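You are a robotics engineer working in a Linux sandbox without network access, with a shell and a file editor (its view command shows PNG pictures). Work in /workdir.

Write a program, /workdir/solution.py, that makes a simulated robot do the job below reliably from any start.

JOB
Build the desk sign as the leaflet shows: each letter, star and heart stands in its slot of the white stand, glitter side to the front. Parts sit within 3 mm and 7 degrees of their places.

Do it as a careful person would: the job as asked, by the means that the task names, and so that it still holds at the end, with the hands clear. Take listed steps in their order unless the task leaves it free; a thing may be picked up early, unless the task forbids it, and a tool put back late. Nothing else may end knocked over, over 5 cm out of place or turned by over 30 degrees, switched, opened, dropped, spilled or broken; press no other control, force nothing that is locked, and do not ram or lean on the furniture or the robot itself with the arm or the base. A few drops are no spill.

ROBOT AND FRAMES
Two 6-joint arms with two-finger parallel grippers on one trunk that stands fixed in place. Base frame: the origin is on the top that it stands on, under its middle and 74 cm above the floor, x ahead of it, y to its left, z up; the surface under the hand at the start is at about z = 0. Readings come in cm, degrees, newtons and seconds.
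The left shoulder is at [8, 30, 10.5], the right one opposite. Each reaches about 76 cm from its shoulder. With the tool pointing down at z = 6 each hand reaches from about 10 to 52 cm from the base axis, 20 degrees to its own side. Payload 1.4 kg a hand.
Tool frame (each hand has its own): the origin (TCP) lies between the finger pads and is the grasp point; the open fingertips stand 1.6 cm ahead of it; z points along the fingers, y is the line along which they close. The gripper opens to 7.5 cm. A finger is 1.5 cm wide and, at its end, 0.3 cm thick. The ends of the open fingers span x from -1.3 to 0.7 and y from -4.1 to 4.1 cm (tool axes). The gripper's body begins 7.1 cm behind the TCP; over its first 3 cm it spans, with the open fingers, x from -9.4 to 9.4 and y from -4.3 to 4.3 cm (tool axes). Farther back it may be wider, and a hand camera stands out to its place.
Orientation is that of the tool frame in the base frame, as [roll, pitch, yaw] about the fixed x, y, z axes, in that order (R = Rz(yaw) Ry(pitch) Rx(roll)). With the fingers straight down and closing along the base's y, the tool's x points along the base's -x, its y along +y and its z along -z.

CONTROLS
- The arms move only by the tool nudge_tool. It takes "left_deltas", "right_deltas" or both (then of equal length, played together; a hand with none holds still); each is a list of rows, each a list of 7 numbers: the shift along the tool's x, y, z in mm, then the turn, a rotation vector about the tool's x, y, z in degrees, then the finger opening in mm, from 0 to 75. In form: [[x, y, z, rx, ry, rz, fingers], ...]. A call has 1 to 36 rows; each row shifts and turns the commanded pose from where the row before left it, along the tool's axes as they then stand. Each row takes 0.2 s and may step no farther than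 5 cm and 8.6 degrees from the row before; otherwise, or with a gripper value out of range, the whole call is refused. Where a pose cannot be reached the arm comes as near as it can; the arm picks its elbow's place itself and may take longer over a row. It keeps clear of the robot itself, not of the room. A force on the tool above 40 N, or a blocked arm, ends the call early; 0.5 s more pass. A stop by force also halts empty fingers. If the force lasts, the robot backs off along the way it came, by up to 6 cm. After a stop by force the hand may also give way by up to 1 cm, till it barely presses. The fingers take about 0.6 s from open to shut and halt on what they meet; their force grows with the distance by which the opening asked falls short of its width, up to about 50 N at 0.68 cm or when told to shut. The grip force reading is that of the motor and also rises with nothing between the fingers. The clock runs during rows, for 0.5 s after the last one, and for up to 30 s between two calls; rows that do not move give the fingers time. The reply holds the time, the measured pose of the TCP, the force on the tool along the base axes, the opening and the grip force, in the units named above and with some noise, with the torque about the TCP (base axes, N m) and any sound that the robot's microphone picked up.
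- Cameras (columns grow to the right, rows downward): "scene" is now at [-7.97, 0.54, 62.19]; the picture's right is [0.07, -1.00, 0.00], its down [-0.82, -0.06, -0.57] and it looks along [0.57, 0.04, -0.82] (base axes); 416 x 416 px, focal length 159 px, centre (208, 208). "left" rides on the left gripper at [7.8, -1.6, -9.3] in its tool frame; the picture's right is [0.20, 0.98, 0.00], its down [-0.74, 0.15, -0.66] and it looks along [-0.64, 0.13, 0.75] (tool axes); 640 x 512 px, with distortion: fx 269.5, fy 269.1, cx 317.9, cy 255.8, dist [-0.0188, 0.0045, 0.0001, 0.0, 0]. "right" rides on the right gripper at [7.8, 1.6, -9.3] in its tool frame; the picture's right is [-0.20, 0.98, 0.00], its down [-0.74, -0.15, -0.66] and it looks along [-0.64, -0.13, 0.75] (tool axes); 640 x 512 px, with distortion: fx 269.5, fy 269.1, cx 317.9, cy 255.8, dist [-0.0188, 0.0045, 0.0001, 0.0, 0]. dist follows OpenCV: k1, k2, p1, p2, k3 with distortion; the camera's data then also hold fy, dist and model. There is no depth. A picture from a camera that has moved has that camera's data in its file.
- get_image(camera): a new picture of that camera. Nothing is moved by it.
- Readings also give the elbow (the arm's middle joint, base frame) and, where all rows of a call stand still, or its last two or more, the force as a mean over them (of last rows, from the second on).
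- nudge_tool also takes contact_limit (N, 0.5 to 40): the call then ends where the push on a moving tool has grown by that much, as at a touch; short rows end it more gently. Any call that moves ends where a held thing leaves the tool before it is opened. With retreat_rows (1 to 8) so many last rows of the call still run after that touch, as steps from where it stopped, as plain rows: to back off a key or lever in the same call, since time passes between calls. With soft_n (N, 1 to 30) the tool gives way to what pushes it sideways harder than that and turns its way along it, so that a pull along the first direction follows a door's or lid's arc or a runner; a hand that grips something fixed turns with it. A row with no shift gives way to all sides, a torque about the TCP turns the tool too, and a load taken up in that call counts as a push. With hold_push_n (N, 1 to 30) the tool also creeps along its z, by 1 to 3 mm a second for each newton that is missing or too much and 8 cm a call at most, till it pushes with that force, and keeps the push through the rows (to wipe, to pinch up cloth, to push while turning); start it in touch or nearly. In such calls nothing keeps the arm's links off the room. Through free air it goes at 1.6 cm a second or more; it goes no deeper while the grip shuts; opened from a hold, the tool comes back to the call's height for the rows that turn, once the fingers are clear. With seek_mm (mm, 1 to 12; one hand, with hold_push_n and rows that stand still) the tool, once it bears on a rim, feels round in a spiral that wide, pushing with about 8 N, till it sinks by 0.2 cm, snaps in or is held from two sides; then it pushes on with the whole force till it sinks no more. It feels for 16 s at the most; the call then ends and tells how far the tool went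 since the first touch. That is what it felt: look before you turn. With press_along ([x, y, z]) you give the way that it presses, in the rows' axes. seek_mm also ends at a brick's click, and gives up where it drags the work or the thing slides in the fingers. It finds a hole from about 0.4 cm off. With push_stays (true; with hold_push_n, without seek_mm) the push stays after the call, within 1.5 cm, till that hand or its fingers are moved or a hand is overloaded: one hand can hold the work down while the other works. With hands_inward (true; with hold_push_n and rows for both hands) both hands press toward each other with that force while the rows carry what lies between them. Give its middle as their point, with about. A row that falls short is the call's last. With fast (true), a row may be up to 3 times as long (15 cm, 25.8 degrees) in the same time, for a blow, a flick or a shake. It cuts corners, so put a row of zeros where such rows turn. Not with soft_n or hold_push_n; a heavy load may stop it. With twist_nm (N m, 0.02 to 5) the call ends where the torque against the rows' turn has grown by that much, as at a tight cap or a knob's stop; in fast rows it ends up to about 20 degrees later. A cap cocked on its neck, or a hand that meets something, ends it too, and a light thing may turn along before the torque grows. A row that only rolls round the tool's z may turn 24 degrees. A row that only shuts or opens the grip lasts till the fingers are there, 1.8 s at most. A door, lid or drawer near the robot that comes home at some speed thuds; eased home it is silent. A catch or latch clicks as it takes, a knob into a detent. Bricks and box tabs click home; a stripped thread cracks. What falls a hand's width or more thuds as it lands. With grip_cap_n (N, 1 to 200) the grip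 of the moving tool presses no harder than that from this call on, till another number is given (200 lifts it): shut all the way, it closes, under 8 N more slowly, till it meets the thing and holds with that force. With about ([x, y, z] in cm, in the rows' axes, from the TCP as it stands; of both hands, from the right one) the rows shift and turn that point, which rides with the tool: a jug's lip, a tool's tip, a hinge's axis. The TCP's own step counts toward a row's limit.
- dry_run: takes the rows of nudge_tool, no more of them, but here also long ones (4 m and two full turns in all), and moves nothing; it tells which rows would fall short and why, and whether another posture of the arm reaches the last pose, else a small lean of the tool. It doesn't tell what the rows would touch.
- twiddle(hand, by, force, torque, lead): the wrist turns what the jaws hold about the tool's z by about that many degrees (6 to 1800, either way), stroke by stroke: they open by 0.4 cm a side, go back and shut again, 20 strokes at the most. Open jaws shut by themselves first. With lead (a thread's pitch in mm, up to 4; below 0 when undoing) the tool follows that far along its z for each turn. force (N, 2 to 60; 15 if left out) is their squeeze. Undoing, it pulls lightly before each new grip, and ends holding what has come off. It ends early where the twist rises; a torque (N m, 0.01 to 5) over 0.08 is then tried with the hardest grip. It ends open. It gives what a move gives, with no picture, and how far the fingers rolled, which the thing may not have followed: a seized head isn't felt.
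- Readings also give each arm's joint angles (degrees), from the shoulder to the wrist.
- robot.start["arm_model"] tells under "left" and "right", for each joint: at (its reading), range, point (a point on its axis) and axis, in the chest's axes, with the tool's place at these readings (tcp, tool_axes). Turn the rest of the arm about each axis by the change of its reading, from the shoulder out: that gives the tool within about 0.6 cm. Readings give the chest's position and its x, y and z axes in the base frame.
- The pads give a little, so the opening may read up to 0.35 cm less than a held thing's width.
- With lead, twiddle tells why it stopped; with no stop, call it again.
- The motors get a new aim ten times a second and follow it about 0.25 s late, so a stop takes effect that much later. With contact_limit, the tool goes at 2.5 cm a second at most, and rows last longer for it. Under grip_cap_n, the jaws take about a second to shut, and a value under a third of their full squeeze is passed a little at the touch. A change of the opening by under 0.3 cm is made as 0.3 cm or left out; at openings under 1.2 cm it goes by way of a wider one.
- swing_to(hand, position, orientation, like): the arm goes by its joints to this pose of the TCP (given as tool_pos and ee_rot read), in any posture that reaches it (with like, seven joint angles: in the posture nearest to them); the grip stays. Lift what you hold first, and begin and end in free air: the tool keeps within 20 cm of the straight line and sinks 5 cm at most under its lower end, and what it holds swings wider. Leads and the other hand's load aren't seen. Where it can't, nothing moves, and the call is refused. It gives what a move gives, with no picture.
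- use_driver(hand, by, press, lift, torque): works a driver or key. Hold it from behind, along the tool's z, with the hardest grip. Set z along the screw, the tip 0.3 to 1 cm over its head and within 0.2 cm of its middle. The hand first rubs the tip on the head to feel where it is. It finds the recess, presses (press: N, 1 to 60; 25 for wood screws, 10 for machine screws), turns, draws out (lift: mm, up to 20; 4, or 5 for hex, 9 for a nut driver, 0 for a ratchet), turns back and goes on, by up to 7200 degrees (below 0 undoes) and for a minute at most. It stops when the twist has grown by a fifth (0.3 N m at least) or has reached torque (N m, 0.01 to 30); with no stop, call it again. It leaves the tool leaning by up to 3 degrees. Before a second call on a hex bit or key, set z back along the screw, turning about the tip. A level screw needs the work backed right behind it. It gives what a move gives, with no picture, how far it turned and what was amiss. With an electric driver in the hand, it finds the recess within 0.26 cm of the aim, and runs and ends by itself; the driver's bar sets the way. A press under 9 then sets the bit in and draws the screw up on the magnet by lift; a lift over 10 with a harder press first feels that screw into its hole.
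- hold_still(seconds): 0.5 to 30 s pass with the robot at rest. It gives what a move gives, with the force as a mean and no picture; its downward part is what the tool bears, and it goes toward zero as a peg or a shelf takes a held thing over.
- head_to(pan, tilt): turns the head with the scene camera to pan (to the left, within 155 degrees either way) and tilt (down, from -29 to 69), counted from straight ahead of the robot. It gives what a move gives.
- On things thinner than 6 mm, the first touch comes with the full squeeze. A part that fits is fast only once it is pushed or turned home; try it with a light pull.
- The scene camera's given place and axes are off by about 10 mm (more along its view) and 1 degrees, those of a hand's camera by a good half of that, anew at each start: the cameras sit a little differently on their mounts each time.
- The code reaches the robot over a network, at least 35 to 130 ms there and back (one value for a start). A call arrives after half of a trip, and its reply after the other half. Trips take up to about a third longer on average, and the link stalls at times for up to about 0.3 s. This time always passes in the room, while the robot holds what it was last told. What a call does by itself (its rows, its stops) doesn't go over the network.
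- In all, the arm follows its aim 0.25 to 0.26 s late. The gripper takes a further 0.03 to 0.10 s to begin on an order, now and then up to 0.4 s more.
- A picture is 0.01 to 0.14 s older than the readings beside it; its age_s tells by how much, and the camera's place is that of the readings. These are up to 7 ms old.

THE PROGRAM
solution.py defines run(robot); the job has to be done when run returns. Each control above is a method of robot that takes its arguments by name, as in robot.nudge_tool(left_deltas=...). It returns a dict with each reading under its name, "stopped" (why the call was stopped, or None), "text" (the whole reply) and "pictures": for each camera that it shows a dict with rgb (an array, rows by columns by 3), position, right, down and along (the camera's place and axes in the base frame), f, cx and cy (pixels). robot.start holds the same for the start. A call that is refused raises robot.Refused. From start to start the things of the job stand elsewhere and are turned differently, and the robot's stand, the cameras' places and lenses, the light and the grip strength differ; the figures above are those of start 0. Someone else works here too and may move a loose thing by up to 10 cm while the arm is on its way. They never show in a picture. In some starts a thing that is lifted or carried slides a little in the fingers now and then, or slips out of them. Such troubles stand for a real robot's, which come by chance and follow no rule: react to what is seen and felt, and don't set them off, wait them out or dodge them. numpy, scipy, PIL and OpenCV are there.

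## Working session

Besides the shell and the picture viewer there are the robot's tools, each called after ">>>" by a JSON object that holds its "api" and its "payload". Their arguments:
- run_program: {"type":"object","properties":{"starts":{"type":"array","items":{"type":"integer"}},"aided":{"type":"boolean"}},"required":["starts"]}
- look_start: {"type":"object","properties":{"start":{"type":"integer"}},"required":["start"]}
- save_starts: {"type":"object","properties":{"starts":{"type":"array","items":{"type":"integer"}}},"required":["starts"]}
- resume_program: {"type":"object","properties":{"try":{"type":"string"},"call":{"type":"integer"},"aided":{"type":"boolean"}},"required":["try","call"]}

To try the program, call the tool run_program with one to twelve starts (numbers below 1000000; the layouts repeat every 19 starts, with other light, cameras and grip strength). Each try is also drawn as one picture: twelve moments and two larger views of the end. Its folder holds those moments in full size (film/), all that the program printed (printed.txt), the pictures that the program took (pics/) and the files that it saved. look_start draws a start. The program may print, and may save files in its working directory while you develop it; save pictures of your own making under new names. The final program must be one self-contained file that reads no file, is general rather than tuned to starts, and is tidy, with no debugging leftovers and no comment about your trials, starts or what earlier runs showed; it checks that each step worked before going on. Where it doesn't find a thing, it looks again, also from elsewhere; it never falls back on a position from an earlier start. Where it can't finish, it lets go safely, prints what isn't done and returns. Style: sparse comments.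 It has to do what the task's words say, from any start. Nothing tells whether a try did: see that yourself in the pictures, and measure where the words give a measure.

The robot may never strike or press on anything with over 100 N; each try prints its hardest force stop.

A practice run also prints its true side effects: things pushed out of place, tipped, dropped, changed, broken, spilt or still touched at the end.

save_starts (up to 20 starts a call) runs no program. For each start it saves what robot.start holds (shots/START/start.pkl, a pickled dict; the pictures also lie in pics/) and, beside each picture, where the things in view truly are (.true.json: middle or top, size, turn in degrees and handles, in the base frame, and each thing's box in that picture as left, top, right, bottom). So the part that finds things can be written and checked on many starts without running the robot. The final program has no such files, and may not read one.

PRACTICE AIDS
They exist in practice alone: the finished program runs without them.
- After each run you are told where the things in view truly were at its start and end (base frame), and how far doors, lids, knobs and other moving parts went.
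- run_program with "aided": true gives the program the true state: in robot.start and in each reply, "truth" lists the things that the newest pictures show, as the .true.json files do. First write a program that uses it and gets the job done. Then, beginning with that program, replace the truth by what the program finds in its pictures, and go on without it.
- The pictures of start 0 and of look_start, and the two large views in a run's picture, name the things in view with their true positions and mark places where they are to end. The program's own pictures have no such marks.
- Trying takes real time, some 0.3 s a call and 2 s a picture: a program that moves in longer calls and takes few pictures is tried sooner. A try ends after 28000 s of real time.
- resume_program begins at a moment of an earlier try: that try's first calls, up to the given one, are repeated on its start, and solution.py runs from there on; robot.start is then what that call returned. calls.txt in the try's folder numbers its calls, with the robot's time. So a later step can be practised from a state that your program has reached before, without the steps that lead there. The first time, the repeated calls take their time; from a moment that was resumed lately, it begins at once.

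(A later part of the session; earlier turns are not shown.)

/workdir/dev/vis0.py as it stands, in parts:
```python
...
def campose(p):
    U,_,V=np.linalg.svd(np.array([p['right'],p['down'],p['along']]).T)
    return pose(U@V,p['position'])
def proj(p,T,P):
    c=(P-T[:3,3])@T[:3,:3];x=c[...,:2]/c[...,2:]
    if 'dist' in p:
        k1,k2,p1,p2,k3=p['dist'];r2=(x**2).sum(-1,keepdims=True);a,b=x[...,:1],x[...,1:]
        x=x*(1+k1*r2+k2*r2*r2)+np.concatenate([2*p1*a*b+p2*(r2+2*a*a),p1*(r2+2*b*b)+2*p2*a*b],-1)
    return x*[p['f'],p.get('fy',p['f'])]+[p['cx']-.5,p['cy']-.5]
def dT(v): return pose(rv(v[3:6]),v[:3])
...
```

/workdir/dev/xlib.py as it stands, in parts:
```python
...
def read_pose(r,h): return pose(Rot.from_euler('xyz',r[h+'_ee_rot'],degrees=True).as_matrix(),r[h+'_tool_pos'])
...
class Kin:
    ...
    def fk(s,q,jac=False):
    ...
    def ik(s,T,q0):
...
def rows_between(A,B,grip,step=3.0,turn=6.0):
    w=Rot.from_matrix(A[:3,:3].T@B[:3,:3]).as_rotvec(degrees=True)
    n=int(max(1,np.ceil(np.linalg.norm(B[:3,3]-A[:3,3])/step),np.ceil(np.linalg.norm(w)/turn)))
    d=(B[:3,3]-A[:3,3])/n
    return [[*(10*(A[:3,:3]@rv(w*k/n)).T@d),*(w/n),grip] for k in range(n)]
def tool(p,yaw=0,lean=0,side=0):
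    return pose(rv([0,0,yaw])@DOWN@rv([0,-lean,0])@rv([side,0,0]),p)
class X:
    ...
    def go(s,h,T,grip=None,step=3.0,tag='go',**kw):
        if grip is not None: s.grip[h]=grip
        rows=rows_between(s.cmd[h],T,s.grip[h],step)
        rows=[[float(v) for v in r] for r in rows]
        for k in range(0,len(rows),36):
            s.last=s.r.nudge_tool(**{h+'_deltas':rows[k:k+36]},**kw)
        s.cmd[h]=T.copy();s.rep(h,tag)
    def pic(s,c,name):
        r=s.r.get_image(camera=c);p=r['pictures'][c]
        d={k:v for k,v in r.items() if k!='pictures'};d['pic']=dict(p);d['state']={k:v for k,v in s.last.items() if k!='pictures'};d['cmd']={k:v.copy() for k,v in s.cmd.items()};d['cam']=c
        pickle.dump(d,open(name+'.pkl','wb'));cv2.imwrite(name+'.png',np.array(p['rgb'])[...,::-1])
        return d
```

```bash
cd /workdir/dev; python3 -c "import matplotlib" ; cat > an2.py <<'E'
from xlib import *
np.set_printoptions(linewidth=200,suppress=True,precision=2)
log,q0,st=pickle.load(open('../runs/004_start0/log.pkl','rb'))
K={h:Kin(st,h) for h in q0}
sg=np.array([1,1,0,-1,1,1,1]);I=[0,1,3,4,5,6]
for a,qq,r in log:
    o=[]
    for h in q0:
        q=K[h].ik(read_pose(r,h),r[h+'_joint angles'])[0]
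        o.append(((q-q0[h])*sg)[I])
    print('%5.2f'%a,*o,np.round(K[h].fk(r[h+'_joint angles'])[:3,3]-r[h+'_tool_pos'],2))
for n in (0,3):
  log,q0,st=pickle.load(open(f'../runs/004_start{n}/log.pkl','rb'))
  for k in (8,24,36,-2,-1):
    a,qq,r=log[k];print(n,a,*[((np.array(r[h+'_joint angles'])-qq[h])*sg)[I] for h in q0])
E
python3 an2.py
```

```text
 0.00 [-0.23  0.38  0.41 -0.09  0.45  0.67] [-0.24  0.59  0.44  0.1   0.44  0.55] [ 0.02 -0.02  0.02]
 0.25 [ 0.12  0.29  0.28 -0.15  0.45  0.72] [-0.24  0.6   0.46  0.13  0.42  0.44] [ 0.02 -0.02  0.02]
 0.50 [0.12 0.28 0.28 0.27 0.45 0.69] [0.28 0.66 0.5  0.14 0.53 0.55] [-0.   -0.01  0.03]
 0.75 [0.67 0.31 0.37 0.36 0.65 0.72] [0.51 0.65 0.43 0.5  0.51 0.56] [-0.01  0.02  0.06]
 1.00 [0.72 0.32 0.39 0.55 0.7  0.81] [0.73 0.66 0.49 0.57 0.62 0.67] [ 0.01 -0.01  0.03]
 1.25 [0.88 0.59 0.45 0.8  0.68 0.91] [0.8  0.65 0.43 0.85 0.66 0.74] [ 0.05 -0.02  0.  ]
 1.50 [1.28 1.03 0.85 1.26 1.05 1.14] [1.45 0.72 0.77 1.13 1.35 1.16] [ 0.02 -0.01  0.02]
 1.75 [1.3  1.04 0.87 1.28 1.05 1.16] [1.42 1.06 0.85 1.09 1.33 1.45] [-0.01  0.02  0.  ]
 2.00 [1.77 1.46 1.31 1.69 1.45 1.49] [1.68 1.51 1.32 1.6  1.62 1.48] [0.   0.01 0.04]
 1.75 [1.77 1.46 1.31 1.69 1.45 1.49] [1.66 1.55 1.39 1.64 1.61 1.46] [0.03 0.02 0.03]
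 1.50 [1.65 1.38 1.28 1.4  1.44 1.58] [1.63 1.55 1.47 1.49 1.63 1.49] [0.01 0.03 0.04]
 1.25 [1.52 1.35 1.22 1.22 1.38 1.4 ] [1.38 1.5  1.38 1.36 1.58 1.37] [ 0.02 -0.02  0.01]
 1.00 [1.43 1.34 1.19 1.2  1.38 1.41] [1.38 1.5  1.36 1.34 1.58 1.37] [ 0.02 -0.02  0.02]
 0.75 [1.17 1.23 1.11 1.16 1.31 1.28] [1.03 1.23 1.   1.1  1.2  1.17] [ 0.02 -0.01 -0.03]
 0.50 [0.63 1.29 1.24 1.16 0.92 0.88] [0.67 1.19 0.92 1.   0.9  0.55] [ 0.01 -0.   -0.02]
 0.25 [0.49 0.67 0.58 0.53 0.77 0.45] [0.69 0.62 0.48 0.45 0.94 0.67] [-0.02 -0.03 -0.03]
 0.00 [0.19 0.49 0.26 0.25 0.4  0.31] [0.31 0.38 0.07 0.2  0.64 0.42] [-0.02 -0.    0.01]
-0.25 [0.16 0.41 0.19 0.16 0.42 0.31] [ 0.1   0.41  0.11  0.26  0.38 -0.07] [-0.02  0.01  0.  ]
-0.50 [-0.01 -0.21 -0.27 -0.37  0.29  0.28] [-0.    0.25  0.    0.06  0.17 -0.  ] [-0.01  0.02  0.02]
-0.75 [-0.35 -0.41 -0.53 -0.57 -0.1   0.1 ] [-0.27 -0.23 -0.47 -0.37  0.07 -0.12] [0.05 0.03 0.07]
-1.00 [-0.66 -0.54 -0.7  -0.64 -0.4  -0.55] [-0.76 -0.61 -0.87 -0.82 -0.39 -0.72] [-0.01  0.   -0.01]
-1.25 [-1.01 -1.21 -1.39 -1.32 -0.67 -0.74] [-0.89 -0.81 -1.   -0.99 -0.61 -0.68] [0.02 0.   0.05]
-1.50 [-1.03 -1.21 -1.39 -1.31 -0.67 -0.76] [-1.14 -0.83 -1.04 -0.99 -0.97 -1.2 ] [-0.    0.    0.01]
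-1.75 [-1.4  -1.2  -1.41 -1.38 -1.09 -1.46] [-1.45 -1.31 -1.38 -1.41 -1.13 -1.29] [ 0.05  0.01 -0.01]
-2.00 [-1.67 -1.86 -1.9  -1.92 -1.46 -1.54] [-1.59 -1.34 -1.53 -1.5  -1.39 -1.71] [0.02 0.03 0.  ]
-1.75 [-1.72 -1.79 -1.81 -1.81 -1.48 -1.52] [-1.58 -1.36 -1.56 -1.5  -1.39 -1.71] [0.03 0.03 0.  ]
-1.50 [-1.58 -1.83 -1.92 -1.85 -1.48 -1.59] [-1.54 -1.3  -1.58 -1.51 -1.43 -1.69] [ 0.   -0.02  0.04]
-1.25 [-1.4  -1.75 -1.81 -1.61 -1.32 -1.32] [-1.43 -1.3  -1.58 -1.51 -1.43 -1.68] [-0.02  0.03  0.04]
-1.00 [-1.22 -1.47 -1.61 -1.32 -1.29 -1.28] [-1.25 -1.26 -1.5  -1.39 -1.24 -1.64] [-0.02 -0.02  0.02]
-0.75 [-1.21 -1.44 -1.57 -1.3  -1.29 -1.27] [-1.25 -1.31 -1.58 -1.11 -1.16 -1.28] [ 0.01 -0.01 -0.02]
-0.50 [-0.76 -1.05 -1.23 -0.88 -0.87 -1.02] [-1.   -1.2  -1.31 -1.04 -1.12 -1.02] [ 0.02 -0.03  0.01]
-0.25 [-0.7  -0.9  -1.07 -0.63 -0.82 -0.59] [-0.76 -0.7  -0.71 -0.48 -0.78 -0.94] [-0.03  0.02 -0.  ]
 0.00 [-0.23 -0.35 -0.47 -0.19 -0.29 -0.29] [-0.63 -0.74 -0.72 -0.5  -0.76 -0.81] [-0.03  0.01  0.04]
 0.25 [-0.29 -0.36 -0.49 -0.2  -0.4  -0.35] [-0.09 -0.2  -0.12  0.11 -0.36 -0.56] [-0.01 -0.03  0.06]
 0.50 [ 0.3  -0.03 -0.09  0.33  0.11  0.06] [0.21 0.24 0.31 0.38 0.05 0.11] [0.   0.01 0.01]
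 0.75 [ 0.3  -0.03 -0.09  0.33  0.11  0.06] [0.21 0.24 0.31 0.38 0.05 0.11] [0.   0.01 0.01]
 1.00 [ 0.78  0.18 -0.    0.42  0.56  0.92] [0.66 0.46 0.33 0.62 0.39 0.31] [ 0.02 -0.    0.01]
 1.00 [0.8  0.22 0.04 0.45 0.56 0.83] [0.66 0.46 0.33 0.62 0.39 0.31] [ 0.02 -0.    0.01]
 1.00 [0.8  0.22 0.06 0.47 0.56 0.83] [0.68 0.47 0.34 0.61 0.39 0.33] [ 0.02 -0.01  0.01]
 1.00 [0.8  0.22 0.06 0.47 0.56 0.83] [0.68 0.47 0.37 0.64 0.39 0.33] [0.05 0.   0.05]
 1.05 [0.79 0.24 0.08 0.47 0.56 0.83] [0.71 0.39 0.28 0.53 0.45 0.39] [0.05 0.   0.05]
 1.10 [0.81 0.25 0.11 0.49 0.56 0.85] [0.71 0.42 0.31 0.53 0.45 0.39] [ 0.04 -0.01  0.05]
 1.15 [1.05 0.55 0.37 0.88 0.95 1.04] [0.84 0.65 0.56 0.92 0.8  0.79] [0.04 0.03 0.04]
 1.20 [1.08 0.65 0.46 0.97 0.93 1.03] [0.84 0.77 0.59 0.93 0.75 0.76] [0.03 0.01 0.08]
 1.25 [1.09 0.59 0.42 0.89 0.96 1.07] [1.04 0.83 0.71 1.04 0.83 1.03] [0.02 0.03 0.01]
 1.30 [1.09 0.6  0.43 0.92 0.95 0.97] [1.08 0.85 0.75 1.08 0.82 0.97] [0.   0.05 0.  ]
 1.35 [1.22 0.67 0.44 0.87 0.94 1.18] [1.09 0.86 0.76 1.08 0.82 0.98] [0.   0.04 0.  ]
 1.40 [1.21 0.69 0.46 0.87 0.94 1.18] [1.09 0.86 0.76 1.08 0.82 0.98] [0.   0.04 0.  ]
-2.00 [-1.63 -1.33 -1.04 -1.34 -1.4  -1.4 ] [-1.7  -1.35 -1.58 -1.61 -1.46 -1.61] [-0.    0.01  0.01]
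 0.00 [-0.09 -0.36 -0.69 -0.29 -0.01 -0.1 ] [-0.3  -0.9  -1.04 -0.48 -0.05 -0.55] [-0.   -0.01  0.02]
 2.00 [2.03 1.41 1.3  1.56 1.91 1.81] [1.71 1.28 0.93 1.2  1.77 1.48] [ 0.01 -0.01  0.03]
 0.00 [0.47 0.6  0.79 0.56 0.63 0.52] [ 0.46  0.63  0.2  -0.11  0.75  0.53] [-0.    0.03  0.01]
-2.00 [-1.35 -1.62 -1.51 -1.64 -1.26 -1.01] [-1.64 -1.55 -1.52 -1.64 -1.32 -1.73] [-0.02 -0.03 -0.01]
 2.00 [2.05 1.32 1.1  1.51 1.99 2.01] [1.71 1.12 0.93 1.31 1.8  1.68] [-0.01  0.02  0.04]
0 2.0 [-0.21 -0.52 -0.66 -0.24 -0.51 -0.46] [-0.26 -0.43 -0.52 -0.27 -0.3  -0.5 ]
0 -2.0 [0.29 0.18 0.24 0.16 0.59 0.44] [0.44 0.67 0.48 0.43 0.6  0.3 ]
0 1.0 [-0.21 -0.72 -0.96 -0.54 -0.51 -0.16] [-0.36 -0.53 -0.62 -0.37 -0.6  -0.7 ]
0 -2 [0.69 0.38 0.54 0.36 0.69 1.04] [0.34 0.37 0.38 0.33 0.7  0.2 ]
0 2 [ 0.09 -0.72 -0.86 -0.54 -0.01  0.04] [-0.26 -0.93 -1.02 -0.67 -0.2  -0.3 ]
3 2.0 [-0.21 -0.33 -0.33 -0.19 -0.31 -0.17] [-0.27 -0.67 -0.82 -0.51 -0.41 -0.22]
3 -2.0 [0.29 0.37 0.37 0.51 0.39 0.33] [0.23 0.43 0.28 0.39 0.39 0.28]
3 1.0 [-0.21 -0.53 -0.53 -0.19 -0.41 -0.27] [-0.47 -0.67 -0.72 -0.51 -0.71 -0.52]
3 -2 [0.29 0.27 0.47 0.51 0.69 0.63] [0.33 0.83 0.78 0.79 0.59 0.38]
3 2 [-0.51 -0.53 -0.53  0.01 -0.51 -0.67] [-0.37 -0.77 -0.82 -0.51 -0.41 -0.42]Traceback (most recent call last):
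  File "<string>", line 1, in <module>
    import matplotlib
ModuleNotFoundError: No module named 'matplotlib'
```

```bash
cd /workdir/dev; cat >> xlib.py <<'E'
def goq(x,h,q1,grip=None):
    k=x.kin[h];q0=k.ik(x.cmd[h],x.last[h+'_joint angles'])[0]
    if grip is not None:x.grip[h]=grip
    n=int(max(1,np.ceil(np.abs(q1-q0).max()/4)));rows=[];A=x.cmd[h]
    for i in range(1,n+1):
        B=k.fk(q0+(q1-q0)*i/n);rows+=rows_between(A,B,x.grip[h],4.5,8);A=B
    rows=[[float(v) for v in r] for r in rows]+[[0,0,0,0,0,0,x.grip[h]]]
    for j in range(0,len(rows),36): x.last=x.r.nudge_tool(**{h+'_deltas':rows[j:j+36]})
    x.cmd[h]=A
    if x.last['stopped']: print('STOP',x.last['stopped'])
def lowest(k,q0,q1):
    P=np.array([[0,0,1.6,1],[9,4,-7,1],[9,-4,-7,1],[-9,4,-7,1],[-9,-4,-7,1]]).T
    return min((k.fk(q0+(q1-q0)*t)@P)[2].min() for t in np.linspace(0,1,12))
E
cat > e3.py <<'E'
def run(robot):
    x=X(robot);x.rep=lambda *a:None
    rng=np.random.default_rng(int(robot.start['pictures']['scene']['f']))
    st=[o for o in robot.start['truth'] if o['name']=='sign stand'][0];c=np.array(st['centre'])
    for h,sg in(('left',1),('right',-1)):
        k=x.kin[h];home=k.ik(tool([26,sg*34,16]),k.at)[0]
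        goq(x,h,home)
    for h,sg in(('left',1),('right',-1)):
        k=x.kin[h];home=k.ik(tool([26,sg*34,16]),k.at)[0]
        q=k.ik(tool([c[0]+16,sg*18,13],lean=10,yaw=-sg*10),k.at)[0];goq(x,h,q)
        for w in(75,60,45,30,12,0):
            x.go(h,x.cmd[h],grip=w);x.go(h,x.cmd[h]);x.pic(h,f'f_{h}_{w}')
        x.grip[h]=12;n=0
        while n<40:
            yaw=rng.uniform(-180,180);T=tool([0,0,0],yaw=yaw,lean=rng.uniform(-15,55),side=rng.uniform(-8,8))
            T[:3,3]=c+[rng.uniform(-8,8),rng.uniform(-14,14)+sg*4,0];T[2,3]=rng.uniform(11,18)
            cam=T@[7.8,0,-9.3,1];d=c-cam[:3];ax=T[:3,:3]@[-.4,0,.9]
            if d@ax/np.linalg.norm(d)<.8: continue
            q1,e=k.ik(T,home)
            if e>.01 or (np.minimum(q1-k.rng[:,0],k.rng[:,1]-q1)[k.idx]<4).any() or lowest(k,q,q1)<9: continue
            goq(x,h,q1);q=q1;x.pic(h,f'c_{h}_{n:02d}');n+=1
        goq(x,h,k.ik(tool([c[0],c[1],20],yaw=-sg*30,lean=30),k.at)[0]);goq(x,h,home)
E
cat xlib.py e3.py > ../solution.py
```

```text
(no output)
```

>>> {"api": "run_program", "payload": {"starts": [0,14,10], "aided": true}}

```text
start 0: the program ran to its end; ended at 399 s after 210 calls; force stops 0; side effects: none; picture: runs/005_start0/film.png
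truly, at the start (base frame, cm): sign stand middle [32.0, 4.2, 3.9], turned -90.0 degrees; standing star middle [29.0, -21.7, 4.1], turned -90.0 degrees; standing v letter middle [38.0, -25.3, 4.0], turned -90.0 degrees; standing o letter middle [29.0, -28.9, 4.2], turned -90.0 degrees; standing t letter middle [29.0, 30.1, 4.0], turned 90.0 degrees; standing e letter middle [38.0, 40.5, 4.0], turned -90.0 degrees; standing star middle [38.0, 33.7, 4.1], turned -90.0 degrees; standing u letter middle [38.0, 26.9, 4.1], turned 90.0 degrees; standing s letter middle [38.0, -18.5, 4.1], turned 90.0 degrees; standing a letter middle [29.0, 37.3, 4.1], turned -90.0 degrees; standing heart middle [38.0, -32.1, 3.9], turned -90.0 degrees; letter holder middle [33.5, 33.7, 1.7], turned -90.0 degrees; letter holder middle [33.5, -25.3, 1.7], turned -90.0 degrees; work board middle [39.0, 4.2, 0.4], turned -90.0 degrees; sign leaflet middle [67.8, 0.7, 13.3], turned -90.0 degrees
truly, at the end (base frame, cm): sign stand middle [32.0, 4.2, 3.9], turned -90.0 degrees; standing star middle [29.0, -21.7, 4.1], turned -90.0 degrees; standing v letter middle [38.0, -25.3, 4.0], turned -90.0 degrees; standing o letter middle [29.0, -28.9, 4.2], turned -90.0 degrees; standing t letter middle [29.0, 30.1, 4.0], turned 90.0 degrees; standing e letter middle [38.0, 40.5, 4.0], turned -90.0 degrees; standing star middle [38.0, 33.7, 4.1], turned -90.0 degrees; standing u letter middle [38.0, 26.9, 4.1], turned 90.0 degrees; standing s letter middle [38.0, -18.5, 4.1], turned 90.0 degrees; standing a letter middle [29.0, 37.3, 4.1], turned -90.0 degrees; standing heart middle [38.0, -32.1, 3.9], turned -90.0 degrees; letter holder middle [33.5, 33.7, 1.7], turned -90.0 degrees; letter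 holder middle [33.5, -25.3, 1.7], turned -90.0 degrees; work board middle [39.0, 4.2, 0.4], turned -90.0 degrees

start 14: the program ran to its end; ended at 444 s after 209 calls; force stops 0; side effects: none; picture: runs/005_start14/film.png
truly, at the start (base frame, cm): sign stand middle [27.0, 9.2, 3.9], turned -90.0 degrees; standing star middle [24.0, -16.7, 4.1], turned -90.0 degrees; standing v letter middle [33.0, -20.3, 4.0], turned -90.0 degrees; standing o letter middle [24.0, -23.9, 4.2], turned -90.0 degrees; standing t letter middle [24.0, 35.1, 4.0], turned 90.0 degrees; standing e letter middle [33.0, 45.5, 4.0], turned -90.0 degrees; standing star middle [33.0, 38.7, 4.1], turned -90.0 degrees; standing u letter middle [33.0, 31.9, 4.1], turned 90.0 degrees; standing s letter middle [33.0, -13.5, 4.1], turned 90.0 degrees; standing heart middle [33.0, -27.1, 3.9], turned -90.0 degrees; letter holder middle [28.5, 38.7, 1.7], turned -90.0 degrees; letter holder middle [28.5, -20.3, 1.7], turned -90.0 degrees; work board middle [34.0, 9.2, 0.4], turned -90.0 degrees; sign leaflet middle [62.5, 9.2, 13.3], turned -90.0 degrees
truly, at the end (base frame, cm): sign stand middle [27.0, 9.2, 3.9], turned -90.0 degrees; standing star middle [24.0, -16.7, 4.1], turned -90.0 degrees; standing v letter middle [33.0, -20.3, 4.0], turned -90.0 degrees; standing o letter middle [24.0, -23.9, 4.2], turned -90.0 degrees; standing t letter middle [24.0, 35.1, 4.0], turned 90.0 degrees; standing e letter middle [33.0, 45.5, 4.0], turned -90.0 degrees; standing star middle [33.0, 38.7, 4.1], turned -90.0 degrees; standing u letter middle [33.0, 31.9, 4.1], turned 90.0 degrees; standing s letter middle [33.0, -13.5, 4.1], turned 90.0 degrees; standing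 a letter middle [24.0, 42.3, 4.1], turned -90.0 degrees; standing heart middle [33.0, -27.1, 3.9], turned -90.0 degrees; letter holder middle [28.5, 38.7, 1.7], turned -90.0 degrees; letter holder middle [28.5, -20.3, 1.7], turned -90.0 degrees; work board middle [34.0, 9.2, 0.4], turned -90.0 degrees; sign leaflet middle [62.5, 9.2, 13.3], turned -90.0 degrees

start 10: the program ran to its end; ended at 455 s after 212 calls; force stops 0; side effects: none; picture: runs/005_start10/film.png
truly, at the start (base frame, cm): sign stand middle [25.6, -0.2, 3.9], turned -81.0 degrees; standing star middle [24.0, -26.7, 4.1], turned -90.0 degrees; standing v letter middle [33.0, -30.3, 4.0], turned -90.0 degrees; standing o letter middle [24.0, -33.9, 4.2], turned -90.0 degrees; standing t letter middle [24.0, 25.1, 4.0], turned 90.0 degrees; standing e letter middle [33.0, 35.5, 4.0], turned -90.0 degrees; standing star middle [33.0, 28.7, 4.1], turned -90.0 degrees; standing u letter middle [33.0, 21.9, 4.1], turned 90.0 degrees; standing s letter middle [33.0, -23.5, 4.1], turned 90.0 degrees; standing a letter middle [24.0, 32.3, 4.1], turned -90.0 degrees; standing heart middle [33.0, -37.1, 3.9], turned -90.0 degrees; letter holder middle [28.5, 28.7, 1.7], turned -90.0 degrees; letter holder middle [28.5, -30.3, 1.7], turned -90.0 degrees; work board middle [34.0, -0.8, 0.4], turned -90.0 degrees; sign leaflet middle [62.7, -1.6, 13.3], turned -91.0 degrees
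truly, at the end (base frame, cm): sign stand middle [25.6, -0.2, 3.9], turned -81.0 degrees; standing star middle [24.0, -26.7, 4.1], turned -90.0 degrees; standing v letter middle [33.0, -30.3, 4.0], turned -90.0 degrees; standing o letter middle [24.0, -33.9, 4.2], turned -90.0 degrees; standing t letter middle [24.0, 25.1, 4.0], turned 90.0 degrees; standing e letter middle [33.0, 35.5, 4.0], turned -90.0 degrees; standing star middle [33.0, 28.7, 4.1], turned -90.0 degrees; standing u letter middle [33.0, 21.9, 4.1], turned 90.0 degrees; standing s letter middle [33.0, -23.5, 4.1], turned 90.0 degrees; standing a letter middle [24.0, 32.3, 4.1], turned -90.0 degrees; standing heart middle [33.0, -37.1, 3.9], turned -90.0 degrees; letter holder middle [28.5, -30.3, 1.7], turned -90.0 degrees; letter holder middle [28.5, 28.7, 1.7], turned -90.0 degrees; work board middle [34.0, -0.8, 0.4], turned -90.0 degrees
```

```bash
cd /workdir/runs/005_start0; python3 - <<'E'
import cv2,numpy as np
def c(f):
    im=cv2.imread(f)[::-1,::-1][0:320,60:560]
    im=(255*(im/255.)**.5).astype(np.uint8)
    im=cv2.resize(im,None,fx=2,fy=2,interpolation=cv2.INTER_CUBIC)
    return im
a=np.vstack([np.hstack([c('f_right_75.png'),c('f_right_45.png')]),np.hstack([c('f_right_12.png'),c('f_right_0.png')])])
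cv2.imwrite('/workdir/z.png',a)
E
```

```text
(no output)
```

View /workdir/z.png

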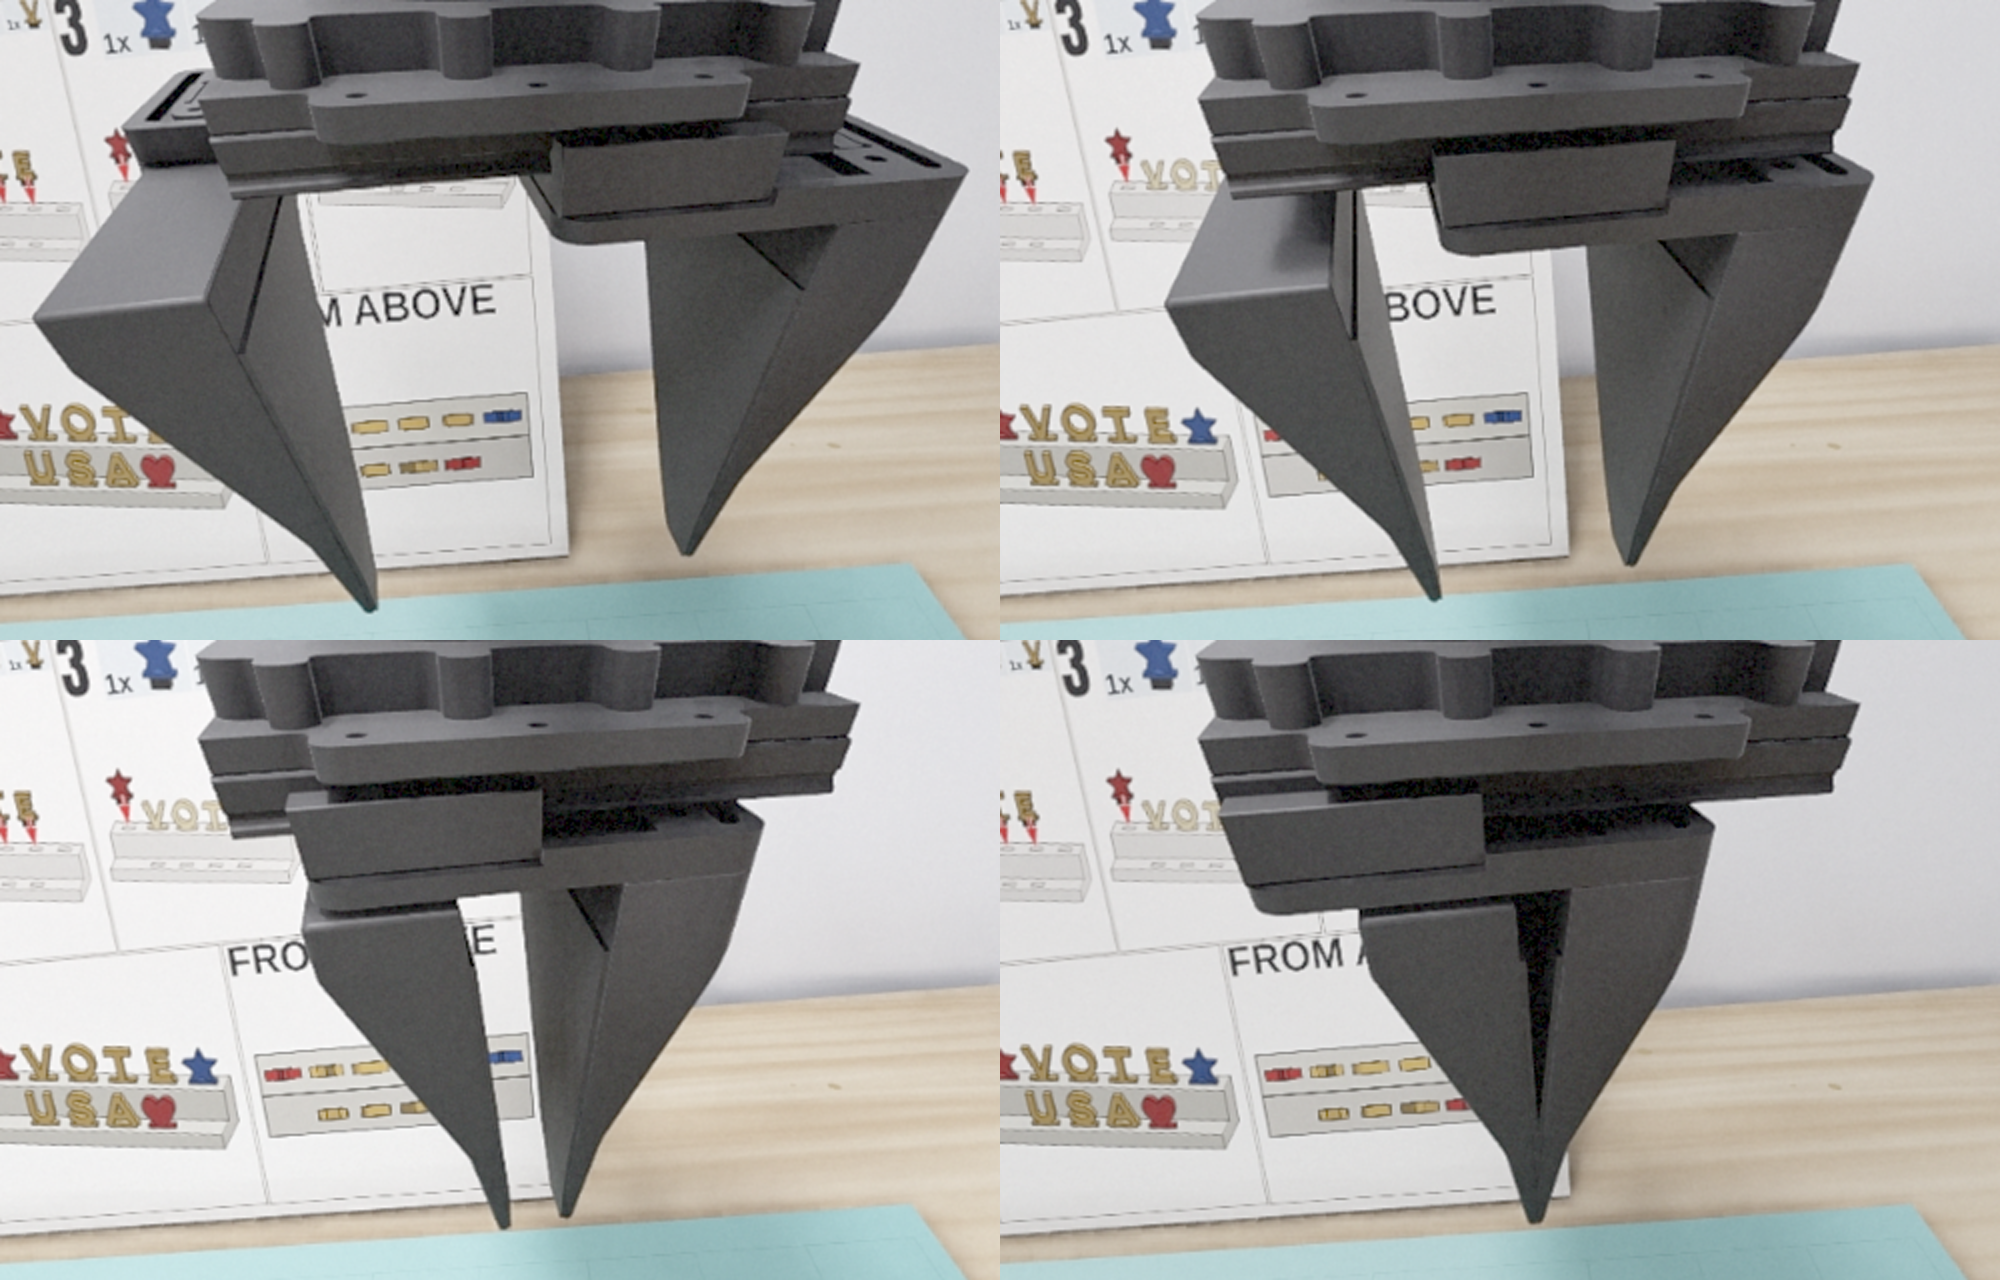

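```bash
cd /workdir/dev; cat > fing.py <<'E'
from vis0 import *
np.set_printoptions(linewidth=200,suppress=True,precision=2)
pts={'a1':{75:(33,319),45:(167,305),12:(303,291)},'a2':{75:(71,371),45:(194,360),12:(324,348),0:(372,342)},'a3':{75:(314,548),45:(389,533),12:(472,519),0:(504,512)},
'a4':{75:(366,611),45:(432,601),12:(500,589),0:(528,583)},'a5':{75:(377,610),45:(442,599),12:(510,587)},'a6':{75:(205,300),45:(330,287),12:(458,272)},'a7':{75:(241,353),45:(354,339)},
'b0':{75:(968,170),45:(873,177),12:(764,183),0:(714,186)},'b2':{75:(885,317),45:(807,322),12:(722,326),0:(684,330)},'b3':{75:(727,493),45:(670,498),12:(603,502),0:(577,507)},
'b4':{75:(692,555),45:(635,566),12:(571,577),0:(545,582)},'b5':{75:(683,556),45:(627,567),12:(562,578)},'b6':{75:(666,522),45:(612,533),12:(551,545)},'b7':{75:(804,289),45:(713,297),12:(608,311)},
'b8':{75:(551,145),45:(433,153),12:(287,168)},'b9':{75:(785,130),45:(673,140),12:(543,152),0:(483,155)},'b10':{75:(558,238),45:(447,250),12:(312,265),0:(255,268)}}
D={w:pickle.load(open(f'../runs/005_start0/f_right_{w}.pkl','rb')) for w in(75,45,12,0)}
p=D[75]['pic'];W={w:D[w]['state']['right_width'] for w in D};print(W)
C0=np.linalg.inv(read_pose(D[75]['state'],'right'))@campose(p);print(C0.round(4))
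d=pickle.load(open(f'../runs/005_start0/f_left_75.pkl','rb'));print((np.linalg.inv(read_pose(d['state'],'left'))@campose(d['pic'])).round(4))
N=list(pts)
def f(x):
    C=C0@dT(x[:6]);r=[x[:3]/.5,x[3:6]/.5]
    for i,n in enumerate(N):
        for w,(X,Y) in pts[n].items():
            P=x[6+3*i:9+3*i].copy();P[1]=(P[1]+W[w]/2)*(1 if n[0]=='a' else -1)
            r.append((proj(p,C,P)-[639-(60+X/2-.25),511-(Y/2-.25)])/.7)
    a=x[6:].reshape(-1,3);r.append((a[N.index('a5')]-a[N.index('b5')])/.02);r.append((a[N.index('a4')]-a[N.index('b4')])/.02)
    return np.concatenate(r)
r=least_squares(f,np.r_[np.zeros(6),np.tile([0,1,-2],len(N))],loss='soft_l1');print(r.x[:6],np.abs(r.fun).max(),np.std(r.fun))
for i,n in enumerate(N): print(n,r.x[6+3*i:9+3*i])
E
python3 fing.py; cd ../runs/003_start0; python3 - <<'E'
import cv2,numpy as np
def c(f):
    im=cv2.imread(f)[::-1,::-1][80:330,235:395]
    im=(255*(im/255.)**.5).astype(np.uint8)
    return cv2.resize(im,None,fx=3,fy=3,interpolation=cv2.INTER_CUBIC)
cv2.imwrite('/workdir/z.png',np.hstack([c(f'grip{i}.png') for i in(1,2,3,4)]))
E
```

```text
{75: 7.51, 45: 4.5, 12: 1.21, 0: 0.0}
[[-0.2  -0.74 -0.64  7.78]
 [ 0.98 -0.15 -0.13  1.48]
 [-0.   -0.66  0.75 -9.27]
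 [ 0.    0.    0.    1.  ]]
[[ 0.2  -0.74 -0.64  7.66]
 [ 0.98  0.15  0.13 -1.64]
 [-0.   -0.66  0.75 -9.36]
 [ 0.    0.    0.    1.  ]]
[ 0.21 -0.03 -0.03  0.04  0.16  0.14] 5.109677394725867 1.274004867113206
a1 [ 0.8   2.51 -6.01]
a2 [ 1.01  2.43 -5.33]
a3 [ 0.7   0.71 -0.97]
a4 [0.79 0.24 1.58]
a5 [0.75 0.02 1.64]
a6 [ 0.79  0.54 -6.02]
a7 [ 0.76  0.42 -5.23]
b0 [ 0.76  2.29 -6.81]
b2 [ 0.37  2.55 -4.47]
b3 [-0.08  1.17  0.19]
b4 [0.8  0.24 1.59]
b5 [0.75 0.03 1.64]
b6 [-0.41  0.05  1.75]
b7 [ 0.82  0.36 -5.29]
b8 [ 0.27 -3.56 -7.26]
b9 [ 0.73 -0.69 -7.34]
b10 [ 0.78 -3.55 -6.33]
```

View /workdir/z.png

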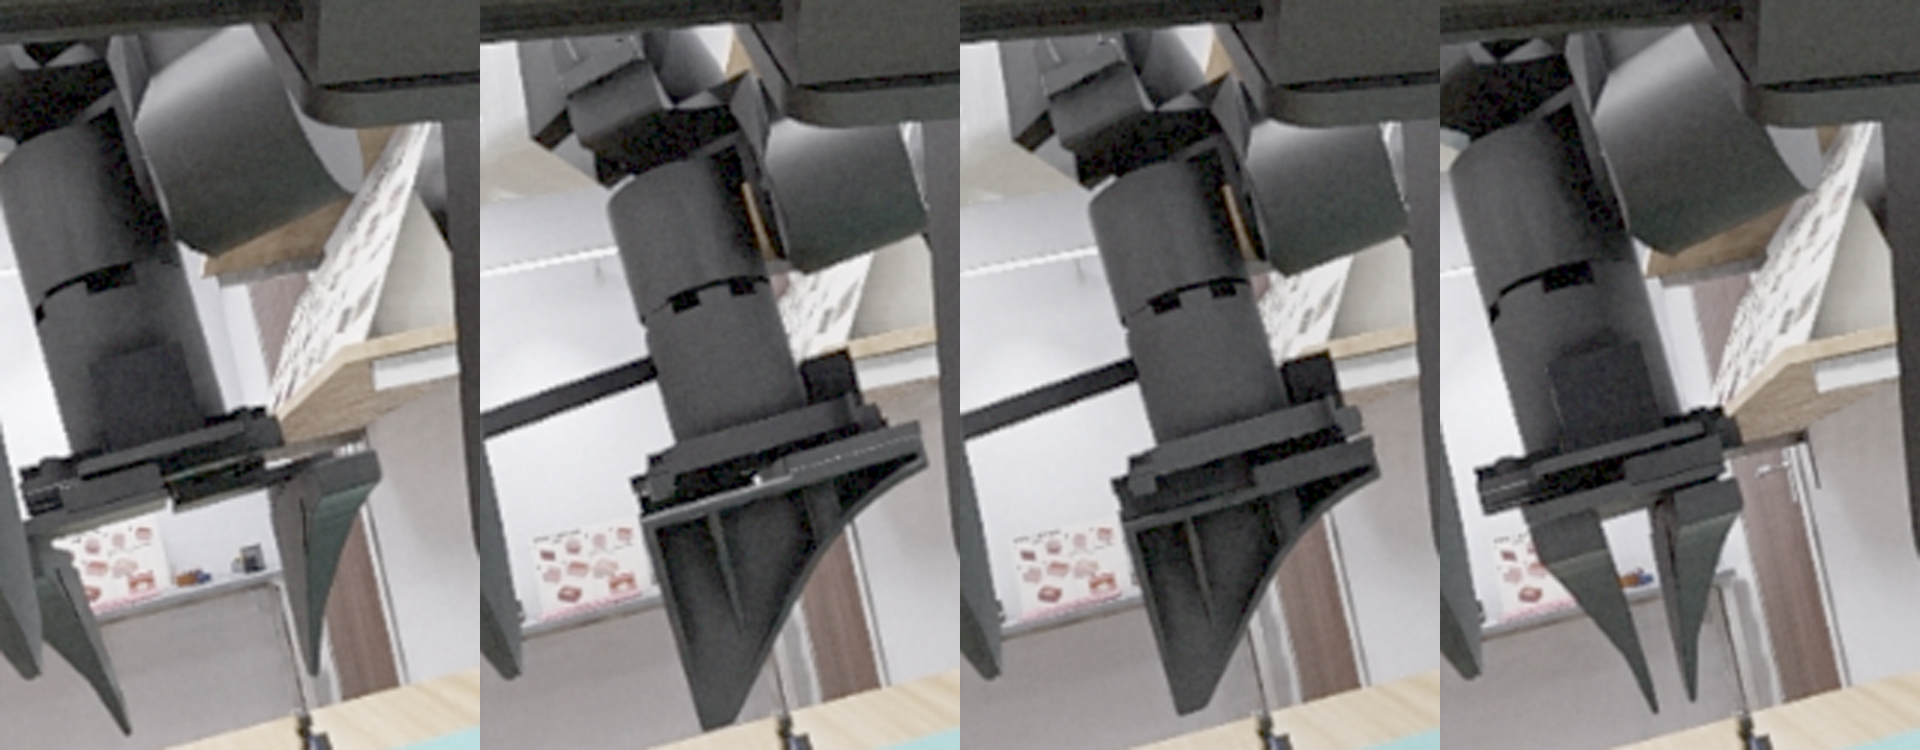

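```bash
mkdir -p /workdir/src; cd /workdir/src; cat > a_base.py <<'E'
"""Builds the desk sign: moves each letter, star and heart from its holder into its slot.

Lengths are in cm and angles in radians, unless a name or a call says otherwise.
"""
import itertools

import cv2
import numpy as np
from scipy.spatial.transform import Rotation

DEG = np.pi / 180
HANDS = ("left", "right")


# ---------------------------------------------------------------- poses

def turn(v):
    return cv2.Rodrigues(np.array(v, float))[0]


def turn_of(R):
    return Rotation.from_matrix(R[:3, :3]).as_rotvec()


def pose(p=(0, 0, 0), R=None):
    T = np.eye(4)
    T[:3, 3] = p
    if R is not None:
        T[:3, :3] = R
    return T


def step(v):
    return pose(v[:3], turn(v[3:6]))


def step_of(T):
    return np.r_[T[:3, 3], turn_of(T)]


def planar(x, y, z, yaw):
    return pose((x, y, z), turn((0, 0, yaw)))


def yaw_of(T):
    return np.arctan2(T[1, 0], T[0, 0])


def inv(T):
    return pose(-T[:3, :3].T @ T[:3, 3], T[:3, :3].T)


def apply(T, P):
    return np.asarray(P) @ T[:3, :3].T + T[:3, 3]


def unit(v):
    v = np.asarray(v, float)
    return v / (np.linalg.norm(v, axis=-1, keepdims=True) + 1e-12)


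def frame(x, y, z, p):
    U, _, V = np.linalg.svd(np.array([x, y, z], float).T)
    return pose(p, U @ V)


def lifted(T, dz):
    return pose((0, 0, dz)) @ T


DOWN = np.diag([-1.0, 1, -1])


def tool_at(p, yaw=0.0, lean=0.0):
    """Fingers down; the camera looks toward yaw, and lean swings the fingertips that way."""
    return pose(p, turn((0, 0, yaw)) @ DOWN @ turn((0, -lean, 0)))


class Kinematics:
    """Joints: base yaw, shoulder, elbow, wrist pitch, wrist yaw, roll."""

    def __init__(self, start, hand):
        model = start["arm_model"][hand]
        point = np.array(model["point"]) + start["chest position"]
        axis = unit(model["axis"])
        tool = frame(*model["tool_axes"], np.add(model["tcp"], start["chest position"]))
        self.base = np.r_[point[0, :2], point[1, 2]]
        self.offset = np.linalg.norm((point[1] - point[0])[:2])
        upper, fore = point[3] - point[1], point[4] - point[3]
        self.upper, self.fore = np.linalg.norm(upper), np.linalg.norm(fore)
        self.crank = model["at"][3] * DEG - np.arctan2(np.cross(upper, fore) @ axis[3], upper @ fore)
        wrist = point[6] + axis[6] * ((point[5] - point[6]) @ axis[6])
        self.link = np.linalg.norm(wrist - point[4])
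        self.tip = -apply(inv(tool), wrist)
        span = np.array(model["range"])[[0, 1, 3, 4, 5, 6]]
        span[0] = np.abs(span[0]).min() * np.array([-1, 1])
        span[4] -= 90
        self.span = span * DEG

    def chain(self, q):
        """The tool's pose, and a point and the axis of each joint."""
        R = turn((0, 0, q[0]))
        across = R[:, 1]
        pitch = np.cumsum(q[1:4])
        out = [R @ (np.sin(a), 0, np.cos(a)) for a in (pitch[0], pitch[1] - self.crank, pitch[2])]
        shoulder = self.base + R[:, 0] * self.offset
        elbow = shoulder + self.upper * out[0]
        knuckle = elbow + self.fore * out[1]
        wrist = knuckle + self.link * out[2]
        bent = R @ turn((0, pitch[2], 0)) @ turn((q[4], 0, 0))
        R = bent @ turn((0, 0, q[5]))
        return (pose(wrist + R @ self.tip, R), np.array([self.base, shoulder, elbow, knuckle, wrist, wrist]),
                np.array([(0, 0, 1), across, across, across, bent[:, 0], bent[:, 2]]))

    def forward(self, q):
        return self.chain(q)[0]

    def jacobian(self, q):
        T, points, axes = self.chain(q)
        return np.vstack([np.cross(axes, T[:3, 3] - points).T, axes.T])

    def solve(self, T):
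        """Joint angles for a tool pose, and how far they stay from their limits (below 0: out of reach)."""
        w = apply(T, -self.tip) - self.base
        yaw = np.arctan2(w[1], w[0])
        R = turn((0, 0, -yaw)) @ T[:3, :3]
        pitch = np.arctan2(R[0, 2], R[2, 2]) % (2 * np.pi)
        r = np.hypot(w[0], w[1]) - self.offset - self.link * np.sin(pitch)
        h = w[2] - self.link * np.cos(pitch)
        c = (r * r + h * h - self.upper ** 2 - self.fore ** 2) / (2 * self.upper * self.fore)
        bend = np.arccos(np.clip(c, -1, 1))
        shoulder = np.arctan2(r, h) - np.arctan2(self.fore * np.sin(bend), self.upper + self.fore * np.cos(bend))
        elbow = bend + self.crank
        q = np.array([yaw, shoulder, elbow, pitch - shoulder - elbow,
                      -np.arcsin(np.clip(R[1, 2], -1, 1)), np.arctan2(R[1, 0], R[1, 1])])
        spare = min((q - self.span[:, 0]).min(), (self.span[:, 1] - q).min(), (bend - 20 * DEG) / 2)
        return q, spare - max(0.0, c - 1)
E
cat > ../dev/t1.py <<'E'
import sys,pickle;sys.path.insert(0,'../src')
from a_base import *
np.set_printoptions(linewidth=200,suppress=True,precision=2)
s=pickle.load(open('../shots/0/start.pkl','rb'))
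for h in HANDS:
    k=Kinematics(s,h);print(k.__dict__)
    for n in(1,5,9):
        r=pickle.load(open(f'../runs/005_start0/c_{h}_{n:02d}.pkl','rb'))['state']
        T=pose(r[h+'_tool_pos'],Rotation.from_euler('xyz',r[h+'_ee_rot'],degrees=True).as_matrix())
        q,sp=k.solve(T);print(q/DEG,r[h+'_joint angles'],sp/DEG,np.abs(k.forward(q)-T).max())
E
cd ../dev; python3 t1.py
```

```text
{'base': array([ 6.01, 30.  , 10.52]), 'offset': np.float64(2.000099997500125), 'upper': np.float64(26.39946969164343), 'fore': np.float64(25.227338345533006), 'crank': np.float64(0.24018118693096957), 'link': np.float64(7.395359736926565), 'tip': array([ 4.39,  0.01, 16.63]), 'span': array([[-2.58,  2.58],
       [-1.54,  2.06],
       [ 0.03,  3.05],
       [-1.54,  1.54],
       [-1.54,  1.54],
       [-2.06,  2.06]])}
[-46.17  28.53  60.58  79.94  13.37  47.18] [46.2, 28.6, 0.0, 60.4, 80.0, 76.6, -47.1] 8.060019199710343 1.7763568394002505e-15
[-40.79   5.79 100.16  60.49   2.14  11.28] [40.8, 5.8, 0.0, 100.0, 60.6, 87.9, -11.3] 27.505944768884998 7.105427357601002e-15
[-32.91  -7.63 100.93  71.9   -5.87 -32.12] [32.8, -7.6, 0.0, 100.9, 71.9, 95.8, 32.1] 16.097709887415395 3.552713678800501e-15
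{'base': array([  6.01, -30.  ,  10.52]), 'offset': np.float64(2.000099997500125), 'upper': np.float64(26.404130358714717), 'fore': np.float64(25.216070272744712), 'crank': np.float64(0.2401273158379722), 'link': np.float64(7.394786019202216), 'tip': array([ 4.4 , -0.  , 16.64]), 'span': array([[-2.58,  2.58],
       [-1.54,  2.06],
       [ 0.03,  3.05],
       [-1.54,  1.54],
       [-1.54,  1.54],
       [-2.06,  2.06]])}
[ 51.04   3.37  93.91  54.94  -4.2  -13.93] [51.0, 3.4, 0.0, 93.9, 55.0, 85.8, -13.9] 30.07826522950889 1.1546319456101628e-14
[54.6  16.08 88.95 61.1  14.39 63.85] [54.5, 16.1, 0.0, 88.8, 61.2, 104.3, 63.8] 26.896739268788803 1.0658141036401503e-14
[ 53.36  12.68  85.2   79.14  -1.43 -60.66] [53.3, 12.8, 0.0, 85.1, 79.2, 88.6, -60.7] 8.859331562908634 1.1546319456101628e-14
```

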